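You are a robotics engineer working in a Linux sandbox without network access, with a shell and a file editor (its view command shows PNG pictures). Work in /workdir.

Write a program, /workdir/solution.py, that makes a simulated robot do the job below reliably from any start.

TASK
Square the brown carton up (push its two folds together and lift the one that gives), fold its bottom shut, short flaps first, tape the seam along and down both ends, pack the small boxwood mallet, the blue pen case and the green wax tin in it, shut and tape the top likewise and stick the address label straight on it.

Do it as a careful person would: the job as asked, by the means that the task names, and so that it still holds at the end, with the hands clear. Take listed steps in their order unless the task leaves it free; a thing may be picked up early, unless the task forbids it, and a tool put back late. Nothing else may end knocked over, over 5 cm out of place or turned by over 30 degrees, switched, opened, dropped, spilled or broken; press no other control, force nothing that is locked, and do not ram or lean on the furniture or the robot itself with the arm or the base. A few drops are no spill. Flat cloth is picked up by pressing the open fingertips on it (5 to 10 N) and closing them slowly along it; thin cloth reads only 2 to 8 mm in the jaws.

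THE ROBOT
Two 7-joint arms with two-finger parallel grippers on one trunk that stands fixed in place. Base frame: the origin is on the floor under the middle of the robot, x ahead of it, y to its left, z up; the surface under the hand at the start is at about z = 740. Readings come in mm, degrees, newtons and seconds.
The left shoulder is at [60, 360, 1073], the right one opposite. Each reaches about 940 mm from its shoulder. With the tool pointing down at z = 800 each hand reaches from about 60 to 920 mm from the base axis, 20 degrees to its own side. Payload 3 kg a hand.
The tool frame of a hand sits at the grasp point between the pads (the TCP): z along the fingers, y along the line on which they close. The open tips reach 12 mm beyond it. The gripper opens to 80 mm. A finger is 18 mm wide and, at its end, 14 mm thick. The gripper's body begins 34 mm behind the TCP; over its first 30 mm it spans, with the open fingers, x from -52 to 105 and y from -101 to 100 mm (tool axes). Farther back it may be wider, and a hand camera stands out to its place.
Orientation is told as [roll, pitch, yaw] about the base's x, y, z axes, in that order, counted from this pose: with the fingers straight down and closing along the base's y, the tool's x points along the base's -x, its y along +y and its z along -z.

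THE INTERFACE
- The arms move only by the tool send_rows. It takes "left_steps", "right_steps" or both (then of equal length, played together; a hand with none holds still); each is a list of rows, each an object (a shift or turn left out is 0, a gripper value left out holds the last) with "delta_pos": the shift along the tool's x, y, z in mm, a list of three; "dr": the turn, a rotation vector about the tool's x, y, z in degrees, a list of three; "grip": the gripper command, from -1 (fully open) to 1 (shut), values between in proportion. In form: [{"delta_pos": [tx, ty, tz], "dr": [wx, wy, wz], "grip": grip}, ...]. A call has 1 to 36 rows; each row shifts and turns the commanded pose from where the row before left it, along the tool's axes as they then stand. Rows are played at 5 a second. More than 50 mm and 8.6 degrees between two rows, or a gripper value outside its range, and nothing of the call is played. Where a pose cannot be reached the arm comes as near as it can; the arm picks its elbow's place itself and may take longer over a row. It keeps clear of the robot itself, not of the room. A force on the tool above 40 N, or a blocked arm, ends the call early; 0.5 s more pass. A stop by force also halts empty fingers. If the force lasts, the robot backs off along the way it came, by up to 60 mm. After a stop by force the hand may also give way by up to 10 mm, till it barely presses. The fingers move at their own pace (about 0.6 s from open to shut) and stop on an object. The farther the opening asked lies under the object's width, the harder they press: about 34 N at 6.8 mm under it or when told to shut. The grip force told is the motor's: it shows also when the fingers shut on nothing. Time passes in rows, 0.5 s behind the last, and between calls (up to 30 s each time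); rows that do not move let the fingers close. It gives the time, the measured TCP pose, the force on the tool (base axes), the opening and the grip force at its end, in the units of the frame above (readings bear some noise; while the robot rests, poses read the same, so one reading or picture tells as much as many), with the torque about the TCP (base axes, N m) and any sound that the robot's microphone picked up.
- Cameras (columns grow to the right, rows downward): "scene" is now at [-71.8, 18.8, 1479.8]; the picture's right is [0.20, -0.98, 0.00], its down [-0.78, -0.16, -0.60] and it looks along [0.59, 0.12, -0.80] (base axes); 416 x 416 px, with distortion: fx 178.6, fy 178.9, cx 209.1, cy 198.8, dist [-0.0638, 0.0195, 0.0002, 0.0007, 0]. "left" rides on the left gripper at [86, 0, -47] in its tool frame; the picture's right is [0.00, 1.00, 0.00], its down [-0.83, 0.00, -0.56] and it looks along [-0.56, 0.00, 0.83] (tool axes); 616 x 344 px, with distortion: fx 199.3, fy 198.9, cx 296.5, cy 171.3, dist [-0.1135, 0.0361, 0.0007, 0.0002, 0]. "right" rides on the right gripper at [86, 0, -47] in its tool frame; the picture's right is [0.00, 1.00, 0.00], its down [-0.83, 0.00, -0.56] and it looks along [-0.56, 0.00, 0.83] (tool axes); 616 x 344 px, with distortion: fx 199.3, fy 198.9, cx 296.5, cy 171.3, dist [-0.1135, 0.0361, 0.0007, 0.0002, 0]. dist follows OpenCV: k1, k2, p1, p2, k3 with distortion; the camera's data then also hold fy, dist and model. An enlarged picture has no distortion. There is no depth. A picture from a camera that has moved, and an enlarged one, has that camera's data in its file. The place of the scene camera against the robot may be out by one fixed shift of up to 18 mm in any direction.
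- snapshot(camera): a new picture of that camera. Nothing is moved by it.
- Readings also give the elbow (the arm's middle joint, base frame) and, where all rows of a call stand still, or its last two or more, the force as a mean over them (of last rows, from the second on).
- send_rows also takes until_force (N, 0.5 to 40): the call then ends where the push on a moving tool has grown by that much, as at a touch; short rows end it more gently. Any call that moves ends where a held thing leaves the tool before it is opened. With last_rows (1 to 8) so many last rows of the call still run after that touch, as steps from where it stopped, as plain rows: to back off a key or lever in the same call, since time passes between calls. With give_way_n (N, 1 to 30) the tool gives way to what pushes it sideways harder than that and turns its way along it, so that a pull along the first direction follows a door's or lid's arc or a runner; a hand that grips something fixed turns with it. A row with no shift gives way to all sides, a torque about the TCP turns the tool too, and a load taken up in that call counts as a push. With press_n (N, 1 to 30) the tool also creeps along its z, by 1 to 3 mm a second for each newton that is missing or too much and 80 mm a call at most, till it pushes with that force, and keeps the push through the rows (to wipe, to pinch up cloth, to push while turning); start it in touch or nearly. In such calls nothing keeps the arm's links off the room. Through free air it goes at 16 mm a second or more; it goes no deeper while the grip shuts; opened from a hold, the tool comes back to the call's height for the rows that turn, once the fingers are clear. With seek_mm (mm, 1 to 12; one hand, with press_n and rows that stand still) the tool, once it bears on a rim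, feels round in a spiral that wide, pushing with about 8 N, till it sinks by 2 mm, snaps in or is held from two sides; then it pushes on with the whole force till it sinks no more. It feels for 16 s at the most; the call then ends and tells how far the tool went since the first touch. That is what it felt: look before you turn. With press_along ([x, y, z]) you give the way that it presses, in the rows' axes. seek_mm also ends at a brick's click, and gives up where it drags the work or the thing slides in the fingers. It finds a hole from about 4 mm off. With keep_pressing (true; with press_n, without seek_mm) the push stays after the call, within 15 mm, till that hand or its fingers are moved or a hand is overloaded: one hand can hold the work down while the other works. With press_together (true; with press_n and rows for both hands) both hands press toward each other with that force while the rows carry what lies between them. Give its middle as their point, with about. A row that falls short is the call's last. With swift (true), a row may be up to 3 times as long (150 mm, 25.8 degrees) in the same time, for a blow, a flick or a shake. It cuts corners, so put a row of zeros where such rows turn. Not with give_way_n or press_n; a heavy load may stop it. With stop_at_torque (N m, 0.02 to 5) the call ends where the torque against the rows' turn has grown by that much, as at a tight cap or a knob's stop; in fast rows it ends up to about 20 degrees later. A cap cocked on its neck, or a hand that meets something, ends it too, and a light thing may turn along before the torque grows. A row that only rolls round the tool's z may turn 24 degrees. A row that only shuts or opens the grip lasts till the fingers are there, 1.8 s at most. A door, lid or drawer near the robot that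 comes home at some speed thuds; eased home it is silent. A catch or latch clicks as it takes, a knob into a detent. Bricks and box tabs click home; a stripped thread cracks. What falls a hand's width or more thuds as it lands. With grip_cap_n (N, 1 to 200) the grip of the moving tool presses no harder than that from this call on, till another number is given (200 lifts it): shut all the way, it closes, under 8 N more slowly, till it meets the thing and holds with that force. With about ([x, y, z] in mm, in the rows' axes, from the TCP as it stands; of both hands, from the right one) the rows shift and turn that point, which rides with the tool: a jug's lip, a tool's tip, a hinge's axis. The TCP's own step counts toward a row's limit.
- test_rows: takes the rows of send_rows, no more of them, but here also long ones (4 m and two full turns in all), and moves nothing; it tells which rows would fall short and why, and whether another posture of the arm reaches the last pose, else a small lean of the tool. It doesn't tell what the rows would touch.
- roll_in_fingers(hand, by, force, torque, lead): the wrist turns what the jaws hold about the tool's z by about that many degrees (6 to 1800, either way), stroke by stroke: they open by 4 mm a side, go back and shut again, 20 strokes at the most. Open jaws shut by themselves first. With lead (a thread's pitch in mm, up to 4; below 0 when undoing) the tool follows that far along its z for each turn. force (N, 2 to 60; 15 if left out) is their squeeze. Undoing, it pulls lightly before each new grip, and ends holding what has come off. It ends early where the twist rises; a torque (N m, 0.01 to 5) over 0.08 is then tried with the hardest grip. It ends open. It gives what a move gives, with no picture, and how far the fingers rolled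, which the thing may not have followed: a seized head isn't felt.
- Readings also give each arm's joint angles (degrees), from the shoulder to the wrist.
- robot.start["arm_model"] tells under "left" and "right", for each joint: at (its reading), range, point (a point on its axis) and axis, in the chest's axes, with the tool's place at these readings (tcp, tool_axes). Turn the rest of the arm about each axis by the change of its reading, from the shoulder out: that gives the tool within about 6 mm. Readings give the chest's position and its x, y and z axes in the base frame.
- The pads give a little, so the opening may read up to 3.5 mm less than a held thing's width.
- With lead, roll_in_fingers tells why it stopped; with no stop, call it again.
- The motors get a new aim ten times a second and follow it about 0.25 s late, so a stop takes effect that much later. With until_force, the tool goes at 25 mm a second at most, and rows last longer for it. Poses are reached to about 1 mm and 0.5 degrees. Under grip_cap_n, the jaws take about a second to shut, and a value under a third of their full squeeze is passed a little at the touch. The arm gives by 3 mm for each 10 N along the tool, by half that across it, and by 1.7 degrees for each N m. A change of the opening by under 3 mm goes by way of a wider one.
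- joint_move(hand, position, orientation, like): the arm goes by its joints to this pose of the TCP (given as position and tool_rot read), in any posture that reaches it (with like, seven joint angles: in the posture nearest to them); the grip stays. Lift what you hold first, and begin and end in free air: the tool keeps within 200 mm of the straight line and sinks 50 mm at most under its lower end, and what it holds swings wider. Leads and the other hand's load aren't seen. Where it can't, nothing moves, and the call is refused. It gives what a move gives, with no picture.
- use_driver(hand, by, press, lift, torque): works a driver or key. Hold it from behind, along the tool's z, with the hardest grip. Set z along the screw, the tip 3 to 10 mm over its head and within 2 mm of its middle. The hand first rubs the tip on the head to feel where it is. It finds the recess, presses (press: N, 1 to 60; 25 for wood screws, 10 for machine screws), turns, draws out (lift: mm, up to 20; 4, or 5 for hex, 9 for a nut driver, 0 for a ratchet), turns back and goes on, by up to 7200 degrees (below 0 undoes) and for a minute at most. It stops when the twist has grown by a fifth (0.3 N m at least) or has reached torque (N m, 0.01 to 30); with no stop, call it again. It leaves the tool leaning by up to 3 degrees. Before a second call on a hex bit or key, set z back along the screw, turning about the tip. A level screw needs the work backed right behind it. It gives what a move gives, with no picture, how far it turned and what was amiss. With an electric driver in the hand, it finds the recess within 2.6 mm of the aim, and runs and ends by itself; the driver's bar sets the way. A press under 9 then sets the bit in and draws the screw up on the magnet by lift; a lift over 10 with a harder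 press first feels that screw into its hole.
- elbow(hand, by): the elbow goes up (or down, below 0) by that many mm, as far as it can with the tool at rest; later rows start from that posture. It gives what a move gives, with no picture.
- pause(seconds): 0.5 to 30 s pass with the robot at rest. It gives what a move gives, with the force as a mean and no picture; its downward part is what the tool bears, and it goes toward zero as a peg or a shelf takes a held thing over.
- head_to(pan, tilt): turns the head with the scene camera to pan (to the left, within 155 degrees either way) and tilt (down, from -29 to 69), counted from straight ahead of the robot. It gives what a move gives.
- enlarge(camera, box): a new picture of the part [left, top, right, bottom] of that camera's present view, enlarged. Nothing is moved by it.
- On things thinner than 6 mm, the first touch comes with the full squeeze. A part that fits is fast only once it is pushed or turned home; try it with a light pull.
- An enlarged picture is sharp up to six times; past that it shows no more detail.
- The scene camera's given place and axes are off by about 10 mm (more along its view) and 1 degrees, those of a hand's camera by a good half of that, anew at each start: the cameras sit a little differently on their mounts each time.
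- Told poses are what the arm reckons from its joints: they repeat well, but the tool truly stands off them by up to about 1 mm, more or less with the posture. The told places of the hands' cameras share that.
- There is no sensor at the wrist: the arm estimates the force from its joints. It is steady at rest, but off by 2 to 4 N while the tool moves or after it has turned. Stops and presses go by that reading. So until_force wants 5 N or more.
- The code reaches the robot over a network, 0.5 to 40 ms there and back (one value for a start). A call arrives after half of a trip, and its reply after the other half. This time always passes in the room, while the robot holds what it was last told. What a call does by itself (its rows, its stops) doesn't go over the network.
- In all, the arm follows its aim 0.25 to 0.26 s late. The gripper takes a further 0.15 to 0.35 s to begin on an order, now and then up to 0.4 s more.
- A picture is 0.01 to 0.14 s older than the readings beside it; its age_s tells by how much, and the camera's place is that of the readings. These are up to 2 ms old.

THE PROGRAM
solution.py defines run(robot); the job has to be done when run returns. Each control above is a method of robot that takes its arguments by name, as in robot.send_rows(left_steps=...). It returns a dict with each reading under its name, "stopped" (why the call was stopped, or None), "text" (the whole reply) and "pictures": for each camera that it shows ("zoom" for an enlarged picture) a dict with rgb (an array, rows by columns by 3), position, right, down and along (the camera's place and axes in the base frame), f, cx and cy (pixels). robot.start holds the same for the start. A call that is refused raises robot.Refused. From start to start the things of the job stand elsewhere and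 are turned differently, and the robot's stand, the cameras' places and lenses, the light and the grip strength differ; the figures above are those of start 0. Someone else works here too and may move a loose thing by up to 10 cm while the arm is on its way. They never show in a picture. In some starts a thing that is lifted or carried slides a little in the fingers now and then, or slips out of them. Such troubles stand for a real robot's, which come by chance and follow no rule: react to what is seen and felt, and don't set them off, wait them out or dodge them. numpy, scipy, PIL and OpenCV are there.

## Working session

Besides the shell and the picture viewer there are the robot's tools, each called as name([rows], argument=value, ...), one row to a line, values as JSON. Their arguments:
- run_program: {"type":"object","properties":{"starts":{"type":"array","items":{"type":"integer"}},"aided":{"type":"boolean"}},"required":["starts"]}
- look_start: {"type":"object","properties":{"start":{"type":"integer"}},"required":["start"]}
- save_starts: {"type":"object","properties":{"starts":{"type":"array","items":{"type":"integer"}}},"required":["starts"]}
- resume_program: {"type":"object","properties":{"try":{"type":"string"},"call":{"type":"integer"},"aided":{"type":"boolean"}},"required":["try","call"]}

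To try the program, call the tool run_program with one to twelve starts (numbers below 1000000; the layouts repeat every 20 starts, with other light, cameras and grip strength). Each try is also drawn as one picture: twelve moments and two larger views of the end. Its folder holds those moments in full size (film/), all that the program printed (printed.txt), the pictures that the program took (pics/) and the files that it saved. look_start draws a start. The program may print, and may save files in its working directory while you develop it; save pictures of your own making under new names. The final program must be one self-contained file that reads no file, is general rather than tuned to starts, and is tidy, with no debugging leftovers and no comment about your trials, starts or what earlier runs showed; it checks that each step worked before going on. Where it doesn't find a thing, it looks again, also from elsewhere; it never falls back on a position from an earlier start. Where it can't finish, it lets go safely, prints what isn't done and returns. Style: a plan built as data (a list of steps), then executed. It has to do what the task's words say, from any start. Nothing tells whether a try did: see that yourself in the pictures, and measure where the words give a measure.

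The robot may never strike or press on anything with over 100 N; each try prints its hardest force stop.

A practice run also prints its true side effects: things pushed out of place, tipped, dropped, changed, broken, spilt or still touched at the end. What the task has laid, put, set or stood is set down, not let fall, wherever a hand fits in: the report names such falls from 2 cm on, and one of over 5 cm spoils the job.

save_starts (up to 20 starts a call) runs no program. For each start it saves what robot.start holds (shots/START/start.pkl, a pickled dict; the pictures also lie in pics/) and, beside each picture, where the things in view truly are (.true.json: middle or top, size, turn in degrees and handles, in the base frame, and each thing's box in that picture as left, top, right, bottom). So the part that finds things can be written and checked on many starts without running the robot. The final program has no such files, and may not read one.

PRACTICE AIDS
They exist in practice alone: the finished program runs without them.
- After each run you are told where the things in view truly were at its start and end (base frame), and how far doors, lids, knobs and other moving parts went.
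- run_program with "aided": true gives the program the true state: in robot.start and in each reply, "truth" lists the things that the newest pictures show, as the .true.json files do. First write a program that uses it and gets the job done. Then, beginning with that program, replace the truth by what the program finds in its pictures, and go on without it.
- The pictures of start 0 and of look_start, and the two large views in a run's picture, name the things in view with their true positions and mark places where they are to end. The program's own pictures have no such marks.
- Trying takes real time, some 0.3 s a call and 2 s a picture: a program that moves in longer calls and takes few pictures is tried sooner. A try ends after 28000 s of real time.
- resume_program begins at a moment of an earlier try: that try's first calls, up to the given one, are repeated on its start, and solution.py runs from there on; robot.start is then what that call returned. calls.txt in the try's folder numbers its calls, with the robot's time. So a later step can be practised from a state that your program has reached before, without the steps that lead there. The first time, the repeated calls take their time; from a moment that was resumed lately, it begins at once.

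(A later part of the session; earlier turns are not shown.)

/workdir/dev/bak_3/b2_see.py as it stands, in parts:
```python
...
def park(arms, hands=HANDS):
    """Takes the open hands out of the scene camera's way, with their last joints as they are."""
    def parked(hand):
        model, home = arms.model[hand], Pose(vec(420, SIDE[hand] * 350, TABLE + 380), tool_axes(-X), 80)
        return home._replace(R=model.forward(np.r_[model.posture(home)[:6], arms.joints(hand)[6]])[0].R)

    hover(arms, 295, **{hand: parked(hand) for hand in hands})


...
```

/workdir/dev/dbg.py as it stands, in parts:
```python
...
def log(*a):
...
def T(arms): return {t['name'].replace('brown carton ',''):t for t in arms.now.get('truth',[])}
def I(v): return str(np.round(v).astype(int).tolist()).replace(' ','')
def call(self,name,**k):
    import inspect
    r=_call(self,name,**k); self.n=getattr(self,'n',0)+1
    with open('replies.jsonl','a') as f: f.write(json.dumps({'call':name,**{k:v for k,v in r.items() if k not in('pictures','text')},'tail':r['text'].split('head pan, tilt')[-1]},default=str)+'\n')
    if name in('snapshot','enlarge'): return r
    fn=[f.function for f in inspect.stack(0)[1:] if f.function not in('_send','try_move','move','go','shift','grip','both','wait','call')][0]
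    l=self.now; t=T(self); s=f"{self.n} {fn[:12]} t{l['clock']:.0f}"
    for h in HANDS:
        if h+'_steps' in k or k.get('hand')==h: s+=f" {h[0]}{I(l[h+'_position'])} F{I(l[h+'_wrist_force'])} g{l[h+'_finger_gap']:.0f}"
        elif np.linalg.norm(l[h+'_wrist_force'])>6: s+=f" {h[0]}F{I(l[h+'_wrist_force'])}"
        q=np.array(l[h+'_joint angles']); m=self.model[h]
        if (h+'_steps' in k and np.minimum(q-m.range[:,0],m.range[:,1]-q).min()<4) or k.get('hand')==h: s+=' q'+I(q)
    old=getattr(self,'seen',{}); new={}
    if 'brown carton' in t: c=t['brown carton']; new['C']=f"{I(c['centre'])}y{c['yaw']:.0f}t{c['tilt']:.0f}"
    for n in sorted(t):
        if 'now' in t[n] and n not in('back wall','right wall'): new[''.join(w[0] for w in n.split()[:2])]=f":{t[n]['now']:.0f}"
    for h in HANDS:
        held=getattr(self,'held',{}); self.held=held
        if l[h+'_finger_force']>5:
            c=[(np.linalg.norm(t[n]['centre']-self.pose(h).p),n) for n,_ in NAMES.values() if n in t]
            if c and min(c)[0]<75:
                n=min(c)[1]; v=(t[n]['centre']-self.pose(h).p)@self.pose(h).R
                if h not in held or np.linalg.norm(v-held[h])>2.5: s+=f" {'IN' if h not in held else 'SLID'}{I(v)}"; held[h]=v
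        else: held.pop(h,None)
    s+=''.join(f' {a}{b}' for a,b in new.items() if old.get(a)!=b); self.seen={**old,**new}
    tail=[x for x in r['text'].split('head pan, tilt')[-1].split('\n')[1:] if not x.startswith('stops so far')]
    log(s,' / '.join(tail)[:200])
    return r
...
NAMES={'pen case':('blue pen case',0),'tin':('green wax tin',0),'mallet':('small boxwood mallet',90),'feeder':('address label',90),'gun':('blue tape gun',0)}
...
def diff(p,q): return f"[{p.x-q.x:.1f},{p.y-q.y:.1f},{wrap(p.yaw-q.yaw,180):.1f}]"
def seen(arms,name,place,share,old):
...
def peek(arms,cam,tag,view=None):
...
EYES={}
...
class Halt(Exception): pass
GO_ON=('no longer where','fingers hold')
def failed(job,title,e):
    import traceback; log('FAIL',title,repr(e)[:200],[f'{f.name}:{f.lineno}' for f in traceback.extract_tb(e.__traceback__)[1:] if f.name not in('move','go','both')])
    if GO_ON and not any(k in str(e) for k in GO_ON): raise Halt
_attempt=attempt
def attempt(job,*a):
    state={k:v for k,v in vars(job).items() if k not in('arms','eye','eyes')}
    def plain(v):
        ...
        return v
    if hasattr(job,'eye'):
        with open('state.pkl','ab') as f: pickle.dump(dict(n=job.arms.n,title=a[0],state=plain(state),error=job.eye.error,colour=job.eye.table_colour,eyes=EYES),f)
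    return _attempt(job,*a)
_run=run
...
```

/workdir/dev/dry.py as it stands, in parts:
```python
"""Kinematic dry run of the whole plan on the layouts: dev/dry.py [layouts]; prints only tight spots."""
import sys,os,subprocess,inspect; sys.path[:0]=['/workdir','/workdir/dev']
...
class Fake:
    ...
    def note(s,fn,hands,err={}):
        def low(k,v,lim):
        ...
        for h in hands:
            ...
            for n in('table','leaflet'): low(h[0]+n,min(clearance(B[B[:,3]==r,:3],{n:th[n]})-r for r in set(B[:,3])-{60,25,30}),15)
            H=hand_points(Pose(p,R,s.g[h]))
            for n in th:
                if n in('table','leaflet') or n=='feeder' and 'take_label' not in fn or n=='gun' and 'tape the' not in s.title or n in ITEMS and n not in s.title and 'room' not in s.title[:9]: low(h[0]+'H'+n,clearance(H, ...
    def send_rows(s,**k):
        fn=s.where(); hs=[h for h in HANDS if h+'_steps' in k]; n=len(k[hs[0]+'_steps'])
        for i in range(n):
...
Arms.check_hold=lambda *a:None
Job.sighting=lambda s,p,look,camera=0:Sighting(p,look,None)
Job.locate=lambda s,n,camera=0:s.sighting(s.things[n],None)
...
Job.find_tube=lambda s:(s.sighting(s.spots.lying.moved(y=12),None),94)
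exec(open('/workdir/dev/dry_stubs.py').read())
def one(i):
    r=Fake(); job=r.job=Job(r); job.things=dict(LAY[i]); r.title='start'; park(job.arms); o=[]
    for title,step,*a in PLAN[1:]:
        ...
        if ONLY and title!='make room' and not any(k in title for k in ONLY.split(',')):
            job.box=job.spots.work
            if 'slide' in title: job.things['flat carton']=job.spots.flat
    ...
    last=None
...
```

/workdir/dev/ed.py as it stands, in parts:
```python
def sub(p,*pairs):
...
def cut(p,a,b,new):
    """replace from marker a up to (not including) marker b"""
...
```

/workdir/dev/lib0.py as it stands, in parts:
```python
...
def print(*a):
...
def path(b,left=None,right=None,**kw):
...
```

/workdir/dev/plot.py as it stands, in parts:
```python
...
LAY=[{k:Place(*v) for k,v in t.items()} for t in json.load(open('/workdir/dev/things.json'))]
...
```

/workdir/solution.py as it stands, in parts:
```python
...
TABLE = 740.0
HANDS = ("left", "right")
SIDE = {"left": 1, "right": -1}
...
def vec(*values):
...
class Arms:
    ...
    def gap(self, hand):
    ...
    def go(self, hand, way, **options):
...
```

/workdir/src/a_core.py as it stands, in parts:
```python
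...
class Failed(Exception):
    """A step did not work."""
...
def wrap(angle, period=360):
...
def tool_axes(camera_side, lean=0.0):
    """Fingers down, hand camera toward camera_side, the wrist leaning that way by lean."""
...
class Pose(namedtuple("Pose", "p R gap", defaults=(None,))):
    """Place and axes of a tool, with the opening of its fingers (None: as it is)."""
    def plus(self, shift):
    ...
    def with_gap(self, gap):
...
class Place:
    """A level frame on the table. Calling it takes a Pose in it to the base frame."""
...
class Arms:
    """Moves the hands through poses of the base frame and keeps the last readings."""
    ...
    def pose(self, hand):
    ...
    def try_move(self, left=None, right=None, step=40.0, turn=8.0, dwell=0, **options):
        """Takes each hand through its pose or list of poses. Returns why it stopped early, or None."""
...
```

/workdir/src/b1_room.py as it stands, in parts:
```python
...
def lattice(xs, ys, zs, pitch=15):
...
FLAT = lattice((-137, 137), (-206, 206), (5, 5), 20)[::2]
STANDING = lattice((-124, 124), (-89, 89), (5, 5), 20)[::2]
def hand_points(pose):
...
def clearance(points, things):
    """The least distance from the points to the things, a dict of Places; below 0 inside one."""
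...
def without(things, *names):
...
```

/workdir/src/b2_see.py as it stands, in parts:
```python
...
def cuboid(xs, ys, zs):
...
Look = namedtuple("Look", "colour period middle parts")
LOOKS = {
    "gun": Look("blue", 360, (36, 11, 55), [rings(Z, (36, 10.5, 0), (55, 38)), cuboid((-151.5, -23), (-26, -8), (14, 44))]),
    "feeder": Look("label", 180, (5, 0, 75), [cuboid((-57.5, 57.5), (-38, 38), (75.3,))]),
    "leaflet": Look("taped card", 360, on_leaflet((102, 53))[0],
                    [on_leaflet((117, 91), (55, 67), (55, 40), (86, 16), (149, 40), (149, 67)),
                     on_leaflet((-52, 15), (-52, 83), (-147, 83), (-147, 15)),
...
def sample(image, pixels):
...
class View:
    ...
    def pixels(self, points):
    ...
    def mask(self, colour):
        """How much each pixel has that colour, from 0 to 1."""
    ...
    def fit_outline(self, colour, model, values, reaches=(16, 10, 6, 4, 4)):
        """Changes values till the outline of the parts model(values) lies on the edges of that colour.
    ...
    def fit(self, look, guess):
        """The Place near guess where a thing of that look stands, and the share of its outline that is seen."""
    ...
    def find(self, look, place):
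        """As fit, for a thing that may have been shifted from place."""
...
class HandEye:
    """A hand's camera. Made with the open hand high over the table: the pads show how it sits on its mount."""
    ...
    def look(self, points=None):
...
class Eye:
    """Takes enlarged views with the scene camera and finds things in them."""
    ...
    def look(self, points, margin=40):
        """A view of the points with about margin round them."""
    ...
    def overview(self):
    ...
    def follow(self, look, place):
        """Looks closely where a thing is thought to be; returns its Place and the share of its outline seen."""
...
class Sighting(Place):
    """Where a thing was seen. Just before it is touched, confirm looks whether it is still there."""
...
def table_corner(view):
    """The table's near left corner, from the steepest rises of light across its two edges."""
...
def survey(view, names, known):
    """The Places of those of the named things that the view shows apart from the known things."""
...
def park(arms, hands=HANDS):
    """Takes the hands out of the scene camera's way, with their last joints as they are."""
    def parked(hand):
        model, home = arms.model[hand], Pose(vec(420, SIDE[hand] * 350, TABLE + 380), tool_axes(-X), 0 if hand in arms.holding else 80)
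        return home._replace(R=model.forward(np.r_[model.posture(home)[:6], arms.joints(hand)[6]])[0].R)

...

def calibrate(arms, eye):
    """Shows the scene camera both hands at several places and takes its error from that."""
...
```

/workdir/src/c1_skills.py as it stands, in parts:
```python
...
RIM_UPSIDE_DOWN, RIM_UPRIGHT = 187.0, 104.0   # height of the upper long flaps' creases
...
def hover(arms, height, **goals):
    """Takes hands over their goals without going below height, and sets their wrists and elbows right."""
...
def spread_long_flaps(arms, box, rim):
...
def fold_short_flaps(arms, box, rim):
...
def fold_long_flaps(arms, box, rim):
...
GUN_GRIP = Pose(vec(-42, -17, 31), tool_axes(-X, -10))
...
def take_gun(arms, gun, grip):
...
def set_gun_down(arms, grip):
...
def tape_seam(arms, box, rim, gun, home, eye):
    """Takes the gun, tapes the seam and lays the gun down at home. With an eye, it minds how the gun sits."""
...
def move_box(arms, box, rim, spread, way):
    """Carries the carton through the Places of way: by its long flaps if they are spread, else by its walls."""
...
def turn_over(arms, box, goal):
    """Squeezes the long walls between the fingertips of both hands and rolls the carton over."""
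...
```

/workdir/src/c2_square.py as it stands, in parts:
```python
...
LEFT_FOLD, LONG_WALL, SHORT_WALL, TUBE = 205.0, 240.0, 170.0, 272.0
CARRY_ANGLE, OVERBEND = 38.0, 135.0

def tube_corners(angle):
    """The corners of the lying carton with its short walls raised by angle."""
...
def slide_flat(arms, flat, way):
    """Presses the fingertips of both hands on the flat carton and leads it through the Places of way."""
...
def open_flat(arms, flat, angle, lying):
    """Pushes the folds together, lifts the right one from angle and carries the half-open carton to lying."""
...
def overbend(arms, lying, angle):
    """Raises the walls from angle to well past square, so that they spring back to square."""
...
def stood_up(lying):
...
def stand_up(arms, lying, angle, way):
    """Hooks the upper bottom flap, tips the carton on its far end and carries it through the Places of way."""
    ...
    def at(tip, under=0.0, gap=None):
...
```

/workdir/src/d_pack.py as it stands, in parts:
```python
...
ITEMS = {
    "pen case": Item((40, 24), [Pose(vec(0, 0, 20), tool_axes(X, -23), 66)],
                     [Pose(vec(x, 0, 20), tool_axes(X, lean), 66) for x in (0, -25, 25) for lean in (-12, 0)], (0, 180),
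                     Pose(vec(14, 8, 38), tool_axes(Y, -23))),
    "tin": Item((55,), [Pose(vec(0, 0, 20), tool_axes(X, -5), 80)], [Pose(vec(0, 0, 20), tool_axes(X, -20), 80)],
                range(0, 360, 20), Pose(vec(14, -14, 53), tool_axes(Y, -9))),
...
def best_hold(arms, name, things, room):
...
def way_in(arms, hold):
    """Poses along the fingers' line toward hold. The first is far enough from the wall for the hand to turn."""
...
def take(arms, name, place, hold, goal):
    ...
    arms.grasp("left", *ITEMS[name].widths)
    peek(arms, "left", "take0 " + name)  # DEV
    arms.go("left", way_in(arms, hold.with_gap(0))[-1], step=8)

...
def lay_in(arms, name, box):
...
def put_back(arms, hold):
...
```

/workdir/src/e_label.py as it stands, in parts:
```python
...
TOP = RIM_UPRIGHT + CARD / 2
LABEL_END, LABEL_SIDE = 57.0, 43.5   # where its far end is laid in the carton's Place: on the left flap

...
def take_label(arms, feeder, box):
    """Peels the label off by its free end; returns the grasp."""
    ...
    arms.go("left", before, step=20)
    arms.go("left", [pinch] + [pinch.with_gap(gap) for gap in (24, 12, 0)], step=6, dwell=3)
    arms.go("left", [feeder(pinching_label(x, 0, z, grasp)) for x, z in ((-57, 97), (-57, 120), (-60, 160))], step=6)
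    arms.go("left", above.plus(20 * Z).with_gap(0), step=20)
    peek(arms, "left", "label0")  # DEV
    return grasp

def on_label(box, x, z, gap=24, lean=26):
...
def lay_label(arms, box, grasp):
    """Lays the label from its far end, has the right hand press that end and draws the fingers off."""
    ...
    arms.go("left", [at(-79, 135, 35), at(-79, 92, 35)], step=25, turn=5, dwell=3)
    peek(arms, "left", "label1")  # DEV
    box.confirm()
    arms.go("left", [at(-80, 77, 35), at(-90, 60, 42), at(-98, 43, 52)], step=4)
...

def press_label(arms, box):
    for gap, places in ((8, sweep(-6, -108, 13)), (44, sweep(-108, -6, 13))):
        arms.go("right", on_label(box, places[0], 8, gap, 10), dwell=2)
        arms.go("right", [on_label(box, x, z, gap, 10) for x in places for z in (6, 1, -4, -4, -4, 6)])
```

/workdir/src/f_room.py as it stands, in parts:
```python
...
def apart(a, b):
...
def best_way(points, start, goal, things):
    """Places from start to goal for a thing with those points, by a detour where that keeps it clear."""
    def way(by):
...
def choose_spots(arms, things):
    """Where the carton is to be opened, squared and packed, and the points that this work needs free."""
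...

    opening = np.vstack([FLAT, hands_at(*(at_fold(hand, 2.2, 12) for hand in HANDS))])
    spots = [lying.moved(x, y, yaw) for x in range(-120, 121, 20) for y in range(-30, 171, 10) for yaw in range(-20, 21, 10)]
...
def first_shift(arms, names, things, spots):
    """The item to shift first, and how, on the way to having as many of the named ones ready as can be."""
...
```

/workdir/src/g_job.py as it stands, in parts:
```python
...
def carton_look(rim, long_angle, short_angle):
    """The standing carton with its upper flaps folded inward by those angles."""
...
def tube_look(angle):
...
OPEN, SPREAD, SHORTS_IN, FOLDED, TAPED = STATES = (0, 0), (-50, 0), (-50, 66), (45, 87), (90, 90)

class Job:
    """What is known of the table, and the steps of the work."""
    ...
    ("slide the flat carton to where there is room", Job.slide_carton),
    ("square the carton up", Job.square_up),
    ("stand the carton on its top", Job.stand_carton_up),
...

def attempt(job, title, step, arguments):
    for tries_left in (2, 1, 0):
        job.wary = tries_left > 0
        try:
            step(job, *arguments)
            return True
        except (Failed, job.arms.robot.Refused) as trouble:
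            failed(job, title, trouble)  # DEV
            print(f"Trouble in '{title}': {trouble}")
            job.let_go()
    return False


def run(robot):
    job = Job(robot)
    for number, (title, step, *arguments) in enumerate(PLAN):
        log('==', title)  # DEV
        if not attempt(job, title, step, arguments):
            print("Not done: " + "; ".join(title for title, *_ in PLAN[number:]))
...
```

```bash
cd /workdir && python3 - <<'E'
import sys; sys.path.insert(0,'dev')
from ed import *
sub('src/b2_see.py',('''    """Takes the hands out of''','''    """Takes the open hands out of'''),('0 if hand in arms.holding else 80)','80)'))
sub('src/e_label.py',('''step=6, dwell=3)
    arms.go("left", [feeder''','''step=6, dwell=3)
    arms.holding.add("left")
    arms.go("left", [feeder'''),('''    peek(arms, "left", "label0")  # DEV
''',''),('''    peek(arms, "left", "label1")  # DEV
''',''))
sub('src/d_pack.py',('''    peek(arms, "left", "take0 " + name)  # DEV
''',''))
s=open('src/g_job.py').read()
s=s[:s.index('class Job:')]+'''def share_of(fit):
    return fit[1]


class Table:
    """What is known of the things on the table, and how they are looked for."""

    def __init__(self, arms):
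        self.arms, self.wary = arms, True
        park(arms)
        self.eye = Eye(arms)
        self.eyes = {"scene": self.eye, **{hand: HandEye(arms, hand) for hand in HANDS}}
        calibrate(arms, self.eye)
        park(arms)
        self.view = self.eye.overview()
        self.things = {**survey(self.view, LOOKS, {}), "table": table_corner(self.view)}
        self.box = self.state = None

    def sighting(self, place, look, camera="scene"):
        return Sighting(place, look, self.wary and self.eyes[camera])

    def locate(self, name, camera="scene"):
        place, share = self.eye.follow(LOOKS[name], self.things[name]) if name in self.things else (None, 0)
        if share < 0.6:
            place = self.search(name)
        seen(self.arms, name, place, share, self.things.get(name, place))  # DEV
        self.things[name] = place
        return self.sighting(place, LOOKS[name], camera)

    def search(self, name):
        for view in self.views():
            for place in survey(view, [name], without(self.things, name)).values():
                closer, share = self.eye.follow(LOOKS[name], place)
                return closer if share > 0.6 and np.linalg.norm(closer.p - place.p) < 30 else place
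        raise Failed(f"the {name} is nowhere to be seen")

    def views(self):
        park(self.arms)
        yield self.eye.overview()
        for x, y in ((480, 300), (680, 250)):
            hover(self.arms, 350, **{hand: Pose(vec(x, SIDE[hand] * y, TABLE + 350), tool_axes(-X, 10), 80) for hand in HANDS})
            views = [self.eyes[hand].look() for hand in HANDS]
            park(self.arms)
            yield from views

    def moved_things(self):
        """Looks over the table and returns the names of the things that show elsewhere than before."""
        view, moved = self.eye.overview(), []
        for name, old in without(self.things, "table", "leaflet", "flat carton").items():
            place, share = view.fit(LOOKS[name], old)
            if share < 0.6:
                place = survey(view, [name], without(self.things, name)).get(name, old)
            if np.linalg.norm(place.p - old.p) > 12:
                place, share = self.eye.follow(LOOKS[name], place)
                log('  review', name, place, diff(place, old), '%.2f' % share)  # DEV
                if share > 0.7 and np.linalg.norm(place.p - old.p) > 12:
                    self.things[name] = place
                    moved.append(name)
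        return moved

    def fit_carton(self, looks, guess):
        """Fits each of the looks, a dict, near guess; looks farther round if none fits there."""
        def near(place):
            self.view = self.eye.look(place.at(np.vstack([part for look in looks.values() for part in look.parts])), 50)
            return {key: self.view.find(look, place) for key, look in looks.items()}

        fits = near(guess)
        place, share = max(fits.values(), key=share_of)
        if share < 0.6 or apart(place, guess) > 35:
            view = self.eye.look(guess.at(STANDING + 150 * Z), 220)
            fits = near(max((view.find(look, guess.moved(yaw=yaw)) for look in looks.values() for yaw in range(-40, 41, 20)),
                            key=share_of)[0])
        return fits

    def find_tube(self, guess):
        """The lying carton, the angle of its short walls and the share of its outline that is seen."""
        fits = self.fit_carton({angle: tube_look(angle) for angle in (15, 40, 65, 90)}, guess)
        (x, y, yaw, angle), share = max((self.view.fit_outline("taped card", lambda v: [Place(*v[:3]).at(tube_corners(v[3]))],
                                                               (place.x, place.y, place.yaw, angle))
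                                         for angle, (place, _) in fits.items()), key=share_of)
        log('  tube', Place(x, y, yaw), round(angle), round(share, 2))  # DEV
        return self.sighting(Place(x, y, yaw), tube_look(angle)), angle, share

    def find_box(self, rim, *states):
        """Finds the standing carton; its upper flaps have to be in one of the states."""
        fits = self.fit_carton({state: carton_look(rim, *state) for state in STATES}, self.box)
        self.state = max(states, key=lambda state: share_of(fits[state]))
        box, share = fits[self.state]
        log('  states', *['%.2f' % f[1] for f in fits.values()], self.state, '%.2f' % (share - max(f[1] for f in fits.values())))  # DEV
        seen(self.arms, 'box', box, share, self.box)  # DEV
        if share < max(0.45, self.wary * max(map(share_of, fits.values())) - 0.12):
            raise Failed("the carton does not look as it should")
        self.box = self.sighting(box, carton_look(rim, *self.state))
        return self.box

    def shows_tape(self, rim):
        """Whether the last view of the carton shows tape all along the seam and down the near end."""
        strips = [lattice((x, x + 50), (-6, 6), (rim + 2,) * 2, 4) for x in (-115, -55, 5, 65)]
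        strips.append(lattice((-124, -124), (-6, 6), (rim - 30, rim - 8), 4))
        tints = [[np.median(sample(self.view.hue[..., 0] - self.view.hue[..., 1], self.view.pixels(self.box.at(strip + y * Y))))
                  for y in (0, -55, 55)] for strip in strips]
        log('  tape', np.round([[seam, seam - np.mean(beside)] for seam, *beside in tints], 2).T.tolist())  # DEV
        return all(seam - np.mean(beside) > 0.2 for seam, *beside in tints)

    def shows_inside(self, name):
        """Whether the left hand's camera sees the item in the open carton."""
        areas = []
        for x in (-40, 40):
            hover(self.arms, 260, left=self.box(Pose(vec(x, -20, 260), tool_axes(Y, -20), 80)))
            view = self.eyes["left"].look()
            points = self.box.at(lattice((-110, 110), (-75, 75), (40, 40), 4))
            areas.append(220 * 150 * sample(view.mask(LOOKS[name].colour), view.pixels(points)).mean())
        park(self.arms, ["left"])
        log('  inside', name, I(areas))  # DEV
        return max(areas) > 400


class Job:
    """The steps of the work. Each begins by looking, so that it can be tried again after trouble."""

    def __init__(self, robot):
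        self.arms = Arms(robot)
        self.table = self.spots = self.gun_home = self.last_hold = None

    def look_around(self):
        self.table = Table(self.arms)
        for name in LOOKS:
            self.table.locate(name)
        self.gun_home = self.table.things["gun"]

    def make_room(self):
        self.spots = choose_spots(self.arms, self.table.things)
        log('  spots', *self.spots[:3])  # DEV
        self.make_ready(ITEMS)

    def make_ready(self, names):
        """Shifts the named items till each is out of the carton's way and can be taken."""
        for _ in range(2 * len(names)):
            places = {name: self.table.locate(name, "left") for name in names}
            shift = first_shift(self.arms, names, self.table.things, self.spots)
            if not shift:
                break
            name, skill, self.last_hold, goal = shift
            log('  shift', name, skill.__name__, places[name], goal)  # DEV
            skill(self.arms, name, places[name], self.last_hold, goal)
            self.table.things[name] = goal
            park(self.arms, ["left"])

    def keep_room(self):
        """Clears away what has come into the carton's way."""
        for name in self.table.moved_things():
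            in_the_way = clearance(self.spots.needed, {name: self.table.things[name]}) < 8
            if name in ITEMS and in_the_way:
                self.make_ready([name])
            elif name == "gun" and (in_the_way or apart(self.table.things[name], self.gun_home) > 110):
                self.return_gun()

    def return_gun(self):
        gun = self.table.locate("gun", "right")
        take_gun(self.arms, gun, gun(GUN_GRIP))
        self.arms.go("right", [place(GUN_GRIP).plus(40 * Z) for place in (gun, self.gun_home)], step=20)
        set_gun_down(self.arms, self.gun_home(GUN_GRIP))
        self.table.things["gun"] = self.gun_home
        park(self.arms)

    def slide_carton(self):
        """Brings the flat carton to where there is room to open it."""
        for _ in range(3):
            flat = self.table.locate("flat carton")
            if apart(flat, self.spots.flat) < 10:
                return flat
            slide_flat(self.arms, flat, best_way(FLAT, flat, self.spots.flat, without(self.table.things, "flat carton")))
            self.table.things["flat carton"] = self.spots.flat
            park(self.arms)
        return self.table.locate("flat carton")

    def square_up(self):
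        lying = self.spots.lying
        tube, angle, *_ = (self.slide_carton(), FLAT_ANGLE) if "flat carton" in self.table.things else self.table.find_tube(lying)
        if angle < SQUARE_ENOUGH:
            angle = open_flat(self.arms, tube, angle, lying)
            self.table.things.pop("flat carton", None)
            overbend(self.arms, lying, angle)
            park(self.arms)
            if self.table.find_tube(lying)[1] < SQUARE_ENOUGH:
                raise Failed("the carton does not stay square")

    def stand_carton_up(self):
        table, work = self.table, self.spots.work
        lying, angle, share = table.find_tube(self.spots.lying)
        if table.box is None or share > share_of(table.fit_carton({OPEN: carton_look(RIM_UPSIDE_DOWN, *OPEN)}, work)[OPEN]):
            table.box = work
            stand_up(self.arms, lying, angle, best_way(STANDING, stood_up(lying), work, table.things))
            park(self.arms)
        table.find_box(RIM_UPSIDE_DOWN, OPEN)
        self.spots = self.spots._replace(needed=self.spots.packing)

    def box_at_work(self, rim, *states):
        """Finds the standing carton, and brings it back if it has been moved."""
        table, work = self.table, self.spots.work
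        if apart(table.find_box(rim, *states), work) > 25 and table.wary:
            move_box(self.arms, table.box, rim, table.state in (SPREAD, SHORTS_IN), best_way(STANDING, table.box, work, table.things))
            table.box = work
            park(self.arms)
            table.find_box(rim, *states)
        return table.box

    def spread(self, rim):
        spread_long_flaps(self.arms, self.table.find_box(rim, OPEN, SPREAD), rim)
        park(self.arms)
        self.table.find_box(rim, SPREAD)

    def fold_shorts(self, rim):
        fold_short_flaps(self.arms, self.box_at_work(rim, SPREAD, SHORTS_IN), rim)
        park(self.arms)
        self.table.find_box(rim, SHORTS_IN)

    def fold_longs(self, rim):
        box = self.box_at_work(rim, SHORTS_IN, FOLDED)
        if self.table.state != FOLDED:
            fold_long_flaps(self.arms, box, rim)
            park(self.arms)
            self.table.find_box(rim, FOLDED)

    def tape(self, rim):
        table, box = self.table, self.box_at_work(rim, FOLDED, TAPED)
        if not table.shows_tape(rim):
            tape_seam(self.arms, box, rim, table.locate("gun", "right"), self.gun_home, table.wary and table.eyes["right"])
            table.things["gun"] = self.gun_home
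            park(self.arms)
            table.find_box(rim, TAPED)
            if not table.shows_tape(rim):
                raise Failed("the tape does not run along the whole seam and down the end")

    def turn_upright(self):
        box = self.box_at_work(RIM_UPSIDE_DOWN, TAPED)
        if self.table.shows_tape(RIM_UPSIDE_DOWN):
            turn_over(self.arms, box, self.spots.work)
            self.table.box = self.spots.work
            park(self.arms)
        self.table.find_box(RIM_UPRIGHT, OPEN)
        if self.table.shows_tape(RIM_UPSIDE_DOWN):
            raise Failed("the carton is still upside down")

    def bring_to_box(self, state, action):
        """Does action(box) with what the left hand holds; after trouble, draws back and looks again."""
        aside = self.arms.aim["left"].p
        try:
            action(self.table.box)
        except Failed as trouble:
            if "left" not in self.arms.holding:
                raise
            print(f"Looking again, as {trouble}")
            now = self.arms.aim["left"]
            self.arms.go("left", [Pose(vec(x, y, TABLE + 260), now.R) for x, y, _ in (now.p, aside)], step=25)
            action(self.table.find_box(RIM_UPRIGHT, state))
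        park(self.arms, ["left"])

    def pack(self, name):
        def hold_with(room):
            return best_hold(self.arms, name, {**table.things, "open carton": box}, room)

        table, box = self.table, self.box_at_work(RIM_UPRIGHT, SPREAD)
        if name not in table.things and table.shows_inside(name):
            print(f"The {name} slipped out of the fingers into the carton.")
            return
        place = table.locate(name, "left")
        if not hold_with(2):
            self.make_ready([name])
            place = table.locate(name, "left")
        self.last_hold = hold_with(-5)
        if not self.last_hold:
            raise Failed(f"there is no room to take the {name}")
        take(self.arms, name, place, self.last_hold, place)
        del table.things[name]
        self.arms.go("left", way_in(self.arms, self.last_hold.with_gap(0))[::-1], step=25)
        self.bring_to_box(SPREAD, lambda box: lay_in(self.arms, name, box))
        table.shows_inside(name)  # DEV

    def label(self):
        box = self.box_at_work(RIM_UPRIGHT, TAPED)
        if not self.label_place():
            self.last_hold = None
            grasp = take_label(self.arms, self.table.locate("feeder", "left"), box)
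            self.bring_to_box(TAPED, lambda box: lay_label(self.arms, box, grasp))
        press_label(self.arms, self.table.box)
        park(self.arms)
        self.table.find_box(RIM_UPRIGHT, TAPED)
        place = self.label_place()
        if not place or abs(wrap(place.yaw - self.table.box.yaw, 180)) > 6:
            raise Failed("the label does not lie straight on the carton")

    def label_place(self):
        """Where the last view of the carton shows the label on it, or None."""
        wanted = self.table.box.moved(LABEL_END - LABEL_LENGTH / 2, LABEL_SIDE)
        place, share = self.table.view.fit(STUCK_LABEL, wanted)
        log('  label', diff(place, wanted), '%.2f' % share)  # DEV
        return place if share > 0.55 else None

    def let_go(self):
        """After trouble: puts back what the left hand holds, opens both hands and takes them away."""
        arms = self.arms
        with suppress(Failed):
            if "left" in arms.holding and self.last_hold:
                put_back(arms, self.last_hold)
        with suppress(Failed):
            arms.try_move(*(arms.aim[hand].with_gap(min(80, arms.gap(hand) + 20)) for hand in HANDS), dwell=3)
            arms.try_move(*(pose.plus(25 * Z - 25 * pose.R[:, 2]) for pose in arms.aim.values()), step=8)
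            park(arms)


PLAN = [
    ("find the things", Job.look_around),
    ("make room", Job.make_room),
'''+s[s.index('    ("square the carton up"'):s.index('def attempt')]+'''def attempt(job, title, step, arguments):
    """Tries a step up to four times; the last time, doubts from the pictures do not stop it."""
    for tries_left in (3, 2, 1, 0):
        try:
            if job.spots:
                job.table.wary = tries_left > 0
            if job.spots and job.table.wary:
                job.keep_room()
            step(job, *arguments)
            return True
        except (Failed, job.arms.robot.Refused) as trouble:
            failed(job, title, trouble)  # DEV
            print(f"Trouble in '{title}': {trouble}")
            job.let_go()
    return False


'''+s[s.index('def run(robot)'):]
open('src/g_job.py','w').write(s)
sub('src/c2_square.py',('CARRY_ANGLE, OVERBEND = 38.0, 135.0','FLAT_ANGLE, CARRY_ANGLE, SQUARE_ENOUGH, OVERBEND = 2.2, 38.0, 81.0, 135.0'))
s=open('src/f_room.py').read().replace('hand, 2.2','hand, FLAT_ANGLE'); open('src/f_room.py','w').write(s)
sub('src/e_label.py',('LABEL_END, LABEL_SIDE =','LABEL_LENGTH = 114.0\nSTUCK_LABEL = Look("white", 180, (0, 0, TOP), [cuboid((-57, 57), (-38, 38), (TOP,))])\nLABEL_END, LABEL_SIDE ='),
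('def press_label(arms, box):\n','def press_label(arms, box):\n    hover(arms, TOP + 60, right=on_label(box, -6, 8, 8, 10))\n'))
# dev tools
sub('dev/dbg.py',("state={k:v for k,v in vars(job).items() if k not in('arms','eye','eyes')}","state={k:v for k,v in vars(job).items() if k not in('arms','table','last_hold')}"),
("if hasattr(job,'eye'):","if job.table:"),("error=job.eye.error,colour=job.eye.table_colour","table=plain({k:v for k,v in vars(job.table).items() if k not in('arms','eye','eyes','view')}),error=job.table.eye.error,colour=job.table.eye.table_colour"),
("def attempt(job,*a):\n","def attempt(job,*a): dump(job,*a); return _attempt(job,*a)\ndef dump(job,*a):\n"),("eyes=EYES),f)\n    return _attempt(job,*a)","eyes=EYES),f)"),
("    if GO_ON and not any(k in str(e) for k in GO_ON): raise Halt","    dump(job,'FAIL '+title); FAILS.append(e)\n    if len(FAILS)>=MAX_FAILS: raise Halt"),("GO_ON=('no longer where','fingers hold')","FAILS=[]; MAX_FAILS=5"),
("            c=[(np.linalg.norm(t[n]['centre']-self.pose(h).p),n) for n,_ in NAMES.values() if n in t]","            c=[(np.linalg.norm(t[n]['centre']-self.pose(h).p),n) for n,_ in NAMES.values() if n in t and 'label' not in n]"))
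sub('dev/resume',("    self.eye=Eye(self.arms);","    arms=self.arms; self.table=Table.__new__(Table); self=self.table; self.arms=arms; vars(self).update(_live(_S['table']))\n    self.eye=Eye(self.arms);"),
("Job.__init__=ji","Job.__init__=lambda s,r:(ji(s,r),_S['title'][:4]=='FAIL' and s.let_go())[0]"),("_t.index(_S['title'])","_t.index(_S['title'].replace('FAIL ',''))"))
cut('dev/dry.py','Job.sighting=','exec(open','''Table.sighting=lambda s,p,look,camera=0:Sighting(p,look,None)
Table.locate=lambda s,n,camera=0:s.sighting(s.things[n],None)
def fb(s,rim,*st): s.state=st[0]; s.box=s.sighting(s.box,None); return s.box
Table.find_box=fb; Table.shows_tape=lambda s,rim:s.state==TAPED; Table.wary=False; Table.box=None
Table.find_tube=lambda s,g:(s.sighting(g.moved(y=12),None),94,1)
def lp(s): s.lab=getattr(s,'lab',0)+1; return s.lab>1 and s.table.box
Job.label_place=lp
''')
sub('dev/dry.py',("job.things=dict(LAY[i]);","job.table=Table.__new__(Table); job.things=job.table.things=dict(LAY[i]); job.gun_home=job.things['gun'];"),("job.box=job.spots.work","job.table.box=job.spots.work"),
("            H=hand_points(Pose(p,R,s.g[h]))\n","""            H=hand_points(Pose(p,R,s.g[h]))
            if 'lay_in' in fn:
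                F=s.job.spots.work.at(np.vstack([lattice((x,x),(-85,85),(100,185),10) for x in(-120,120)]+[lattice((-120,120),(y,y),(104,104),5) for y in(-85,85)]))
                B=B[np.isin(B[:,3],(58,45,50,48))]; low('flapsarm',(np.linalg.norm(B[:,None,:3]-F,axis=-1)-B[:,3:]).min(),8); low('flapshand',np.linalg.norm(H[:,None]-F,axis=-1).min(),8)
"""))
E
ONLY="pack the mal" dev/dry | cut -c1-250
```

```text
0 (450,-70,20) (470,-150,0) (520,-30,8) 69s | pacmal/lay_in flapshand=2@9
1 (550,-160,0) (550,-170,0) (570,-10,0) 87s | pacmal/lay_in flapshand=2@9
2 (360,10,0) (440,-110,0) (490,40,0) 70s | pacmal/lay_in flapshand=2@9
3 (420,-110,-10) (480,-170,0) (550,-40,0) 85s | pacmal/lay_in flapshand=2@9
4 (550,-110,0) (550,-110,0) (570,-10,0) 54s | pacmal/lay_in flapshand=2@9
5 (470,-90,0) (490,-120,0) (550,-10,0) 52s | pacmal/lay_in flapshand=2@9
6 (470,-110,0) (490,-140,0) (550,-10,8) 65s | pacmal/lay_in flapshand=2@9
7 (410,-20,-10) (450,-100,0) (500,20,8) 62s | pacmal/lay_in flapshand=2@9
8 (360,-10,0) (400,-120,0) (470,60,0) 84s | pacmal/lay_in flapshand=2@9
9 (550,-120,0) (550,-130,0) (570,-10,0) 77s | makroo/drag lHfeeder=2@5 lHtable=3@5 | pacmal/lay_in flapshand=2@9
10 (550,-130,-20) (550,-130,0) (570,-10,0) 52s | pacmal/lay_in flapshand=2@9
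11 (340,-80,10) (420,-110,0) (470,60,8) 87s | makroo/set_down lHfeeder=4@5 | pacmal/lay_in flapshand=2@9
12 (450,-40,-20) (490,-150,0) (550,-10,0) 66s | pacmal/lay_in flapshand=2@9
13 (450,-70,20) (470,-160,0) (540,-20,0) 59s | pacmal/lay_in flapshand=2@9
14 (550,-100,-20) (550,-140,0) (570,-10,0) 74s | pacmal/lay_in flapshand=2@9
15 (420,-50,-10) (400,-90,0) (480,50,0) 83s | pacmal/lay_in flapshand=2@9
16 (450,-130,-20) (450,-160,0) (540,-30,0) 74s | pacmal/lay_in flapshand=2@9
17 (340,-70,10) (400,-170,0) (530,-10,0) 70s | pacmal/lay_in flapshand=2@9
18 (450,-60,-20) (490,-110,0) (540,-10,0) 46s | pacmal/lay_in flapshand=2@9
19 (450,-150,-20) (470,-200,0) (560,-60,0) 32s | pacmal/lay_in flapshand=2@9
```

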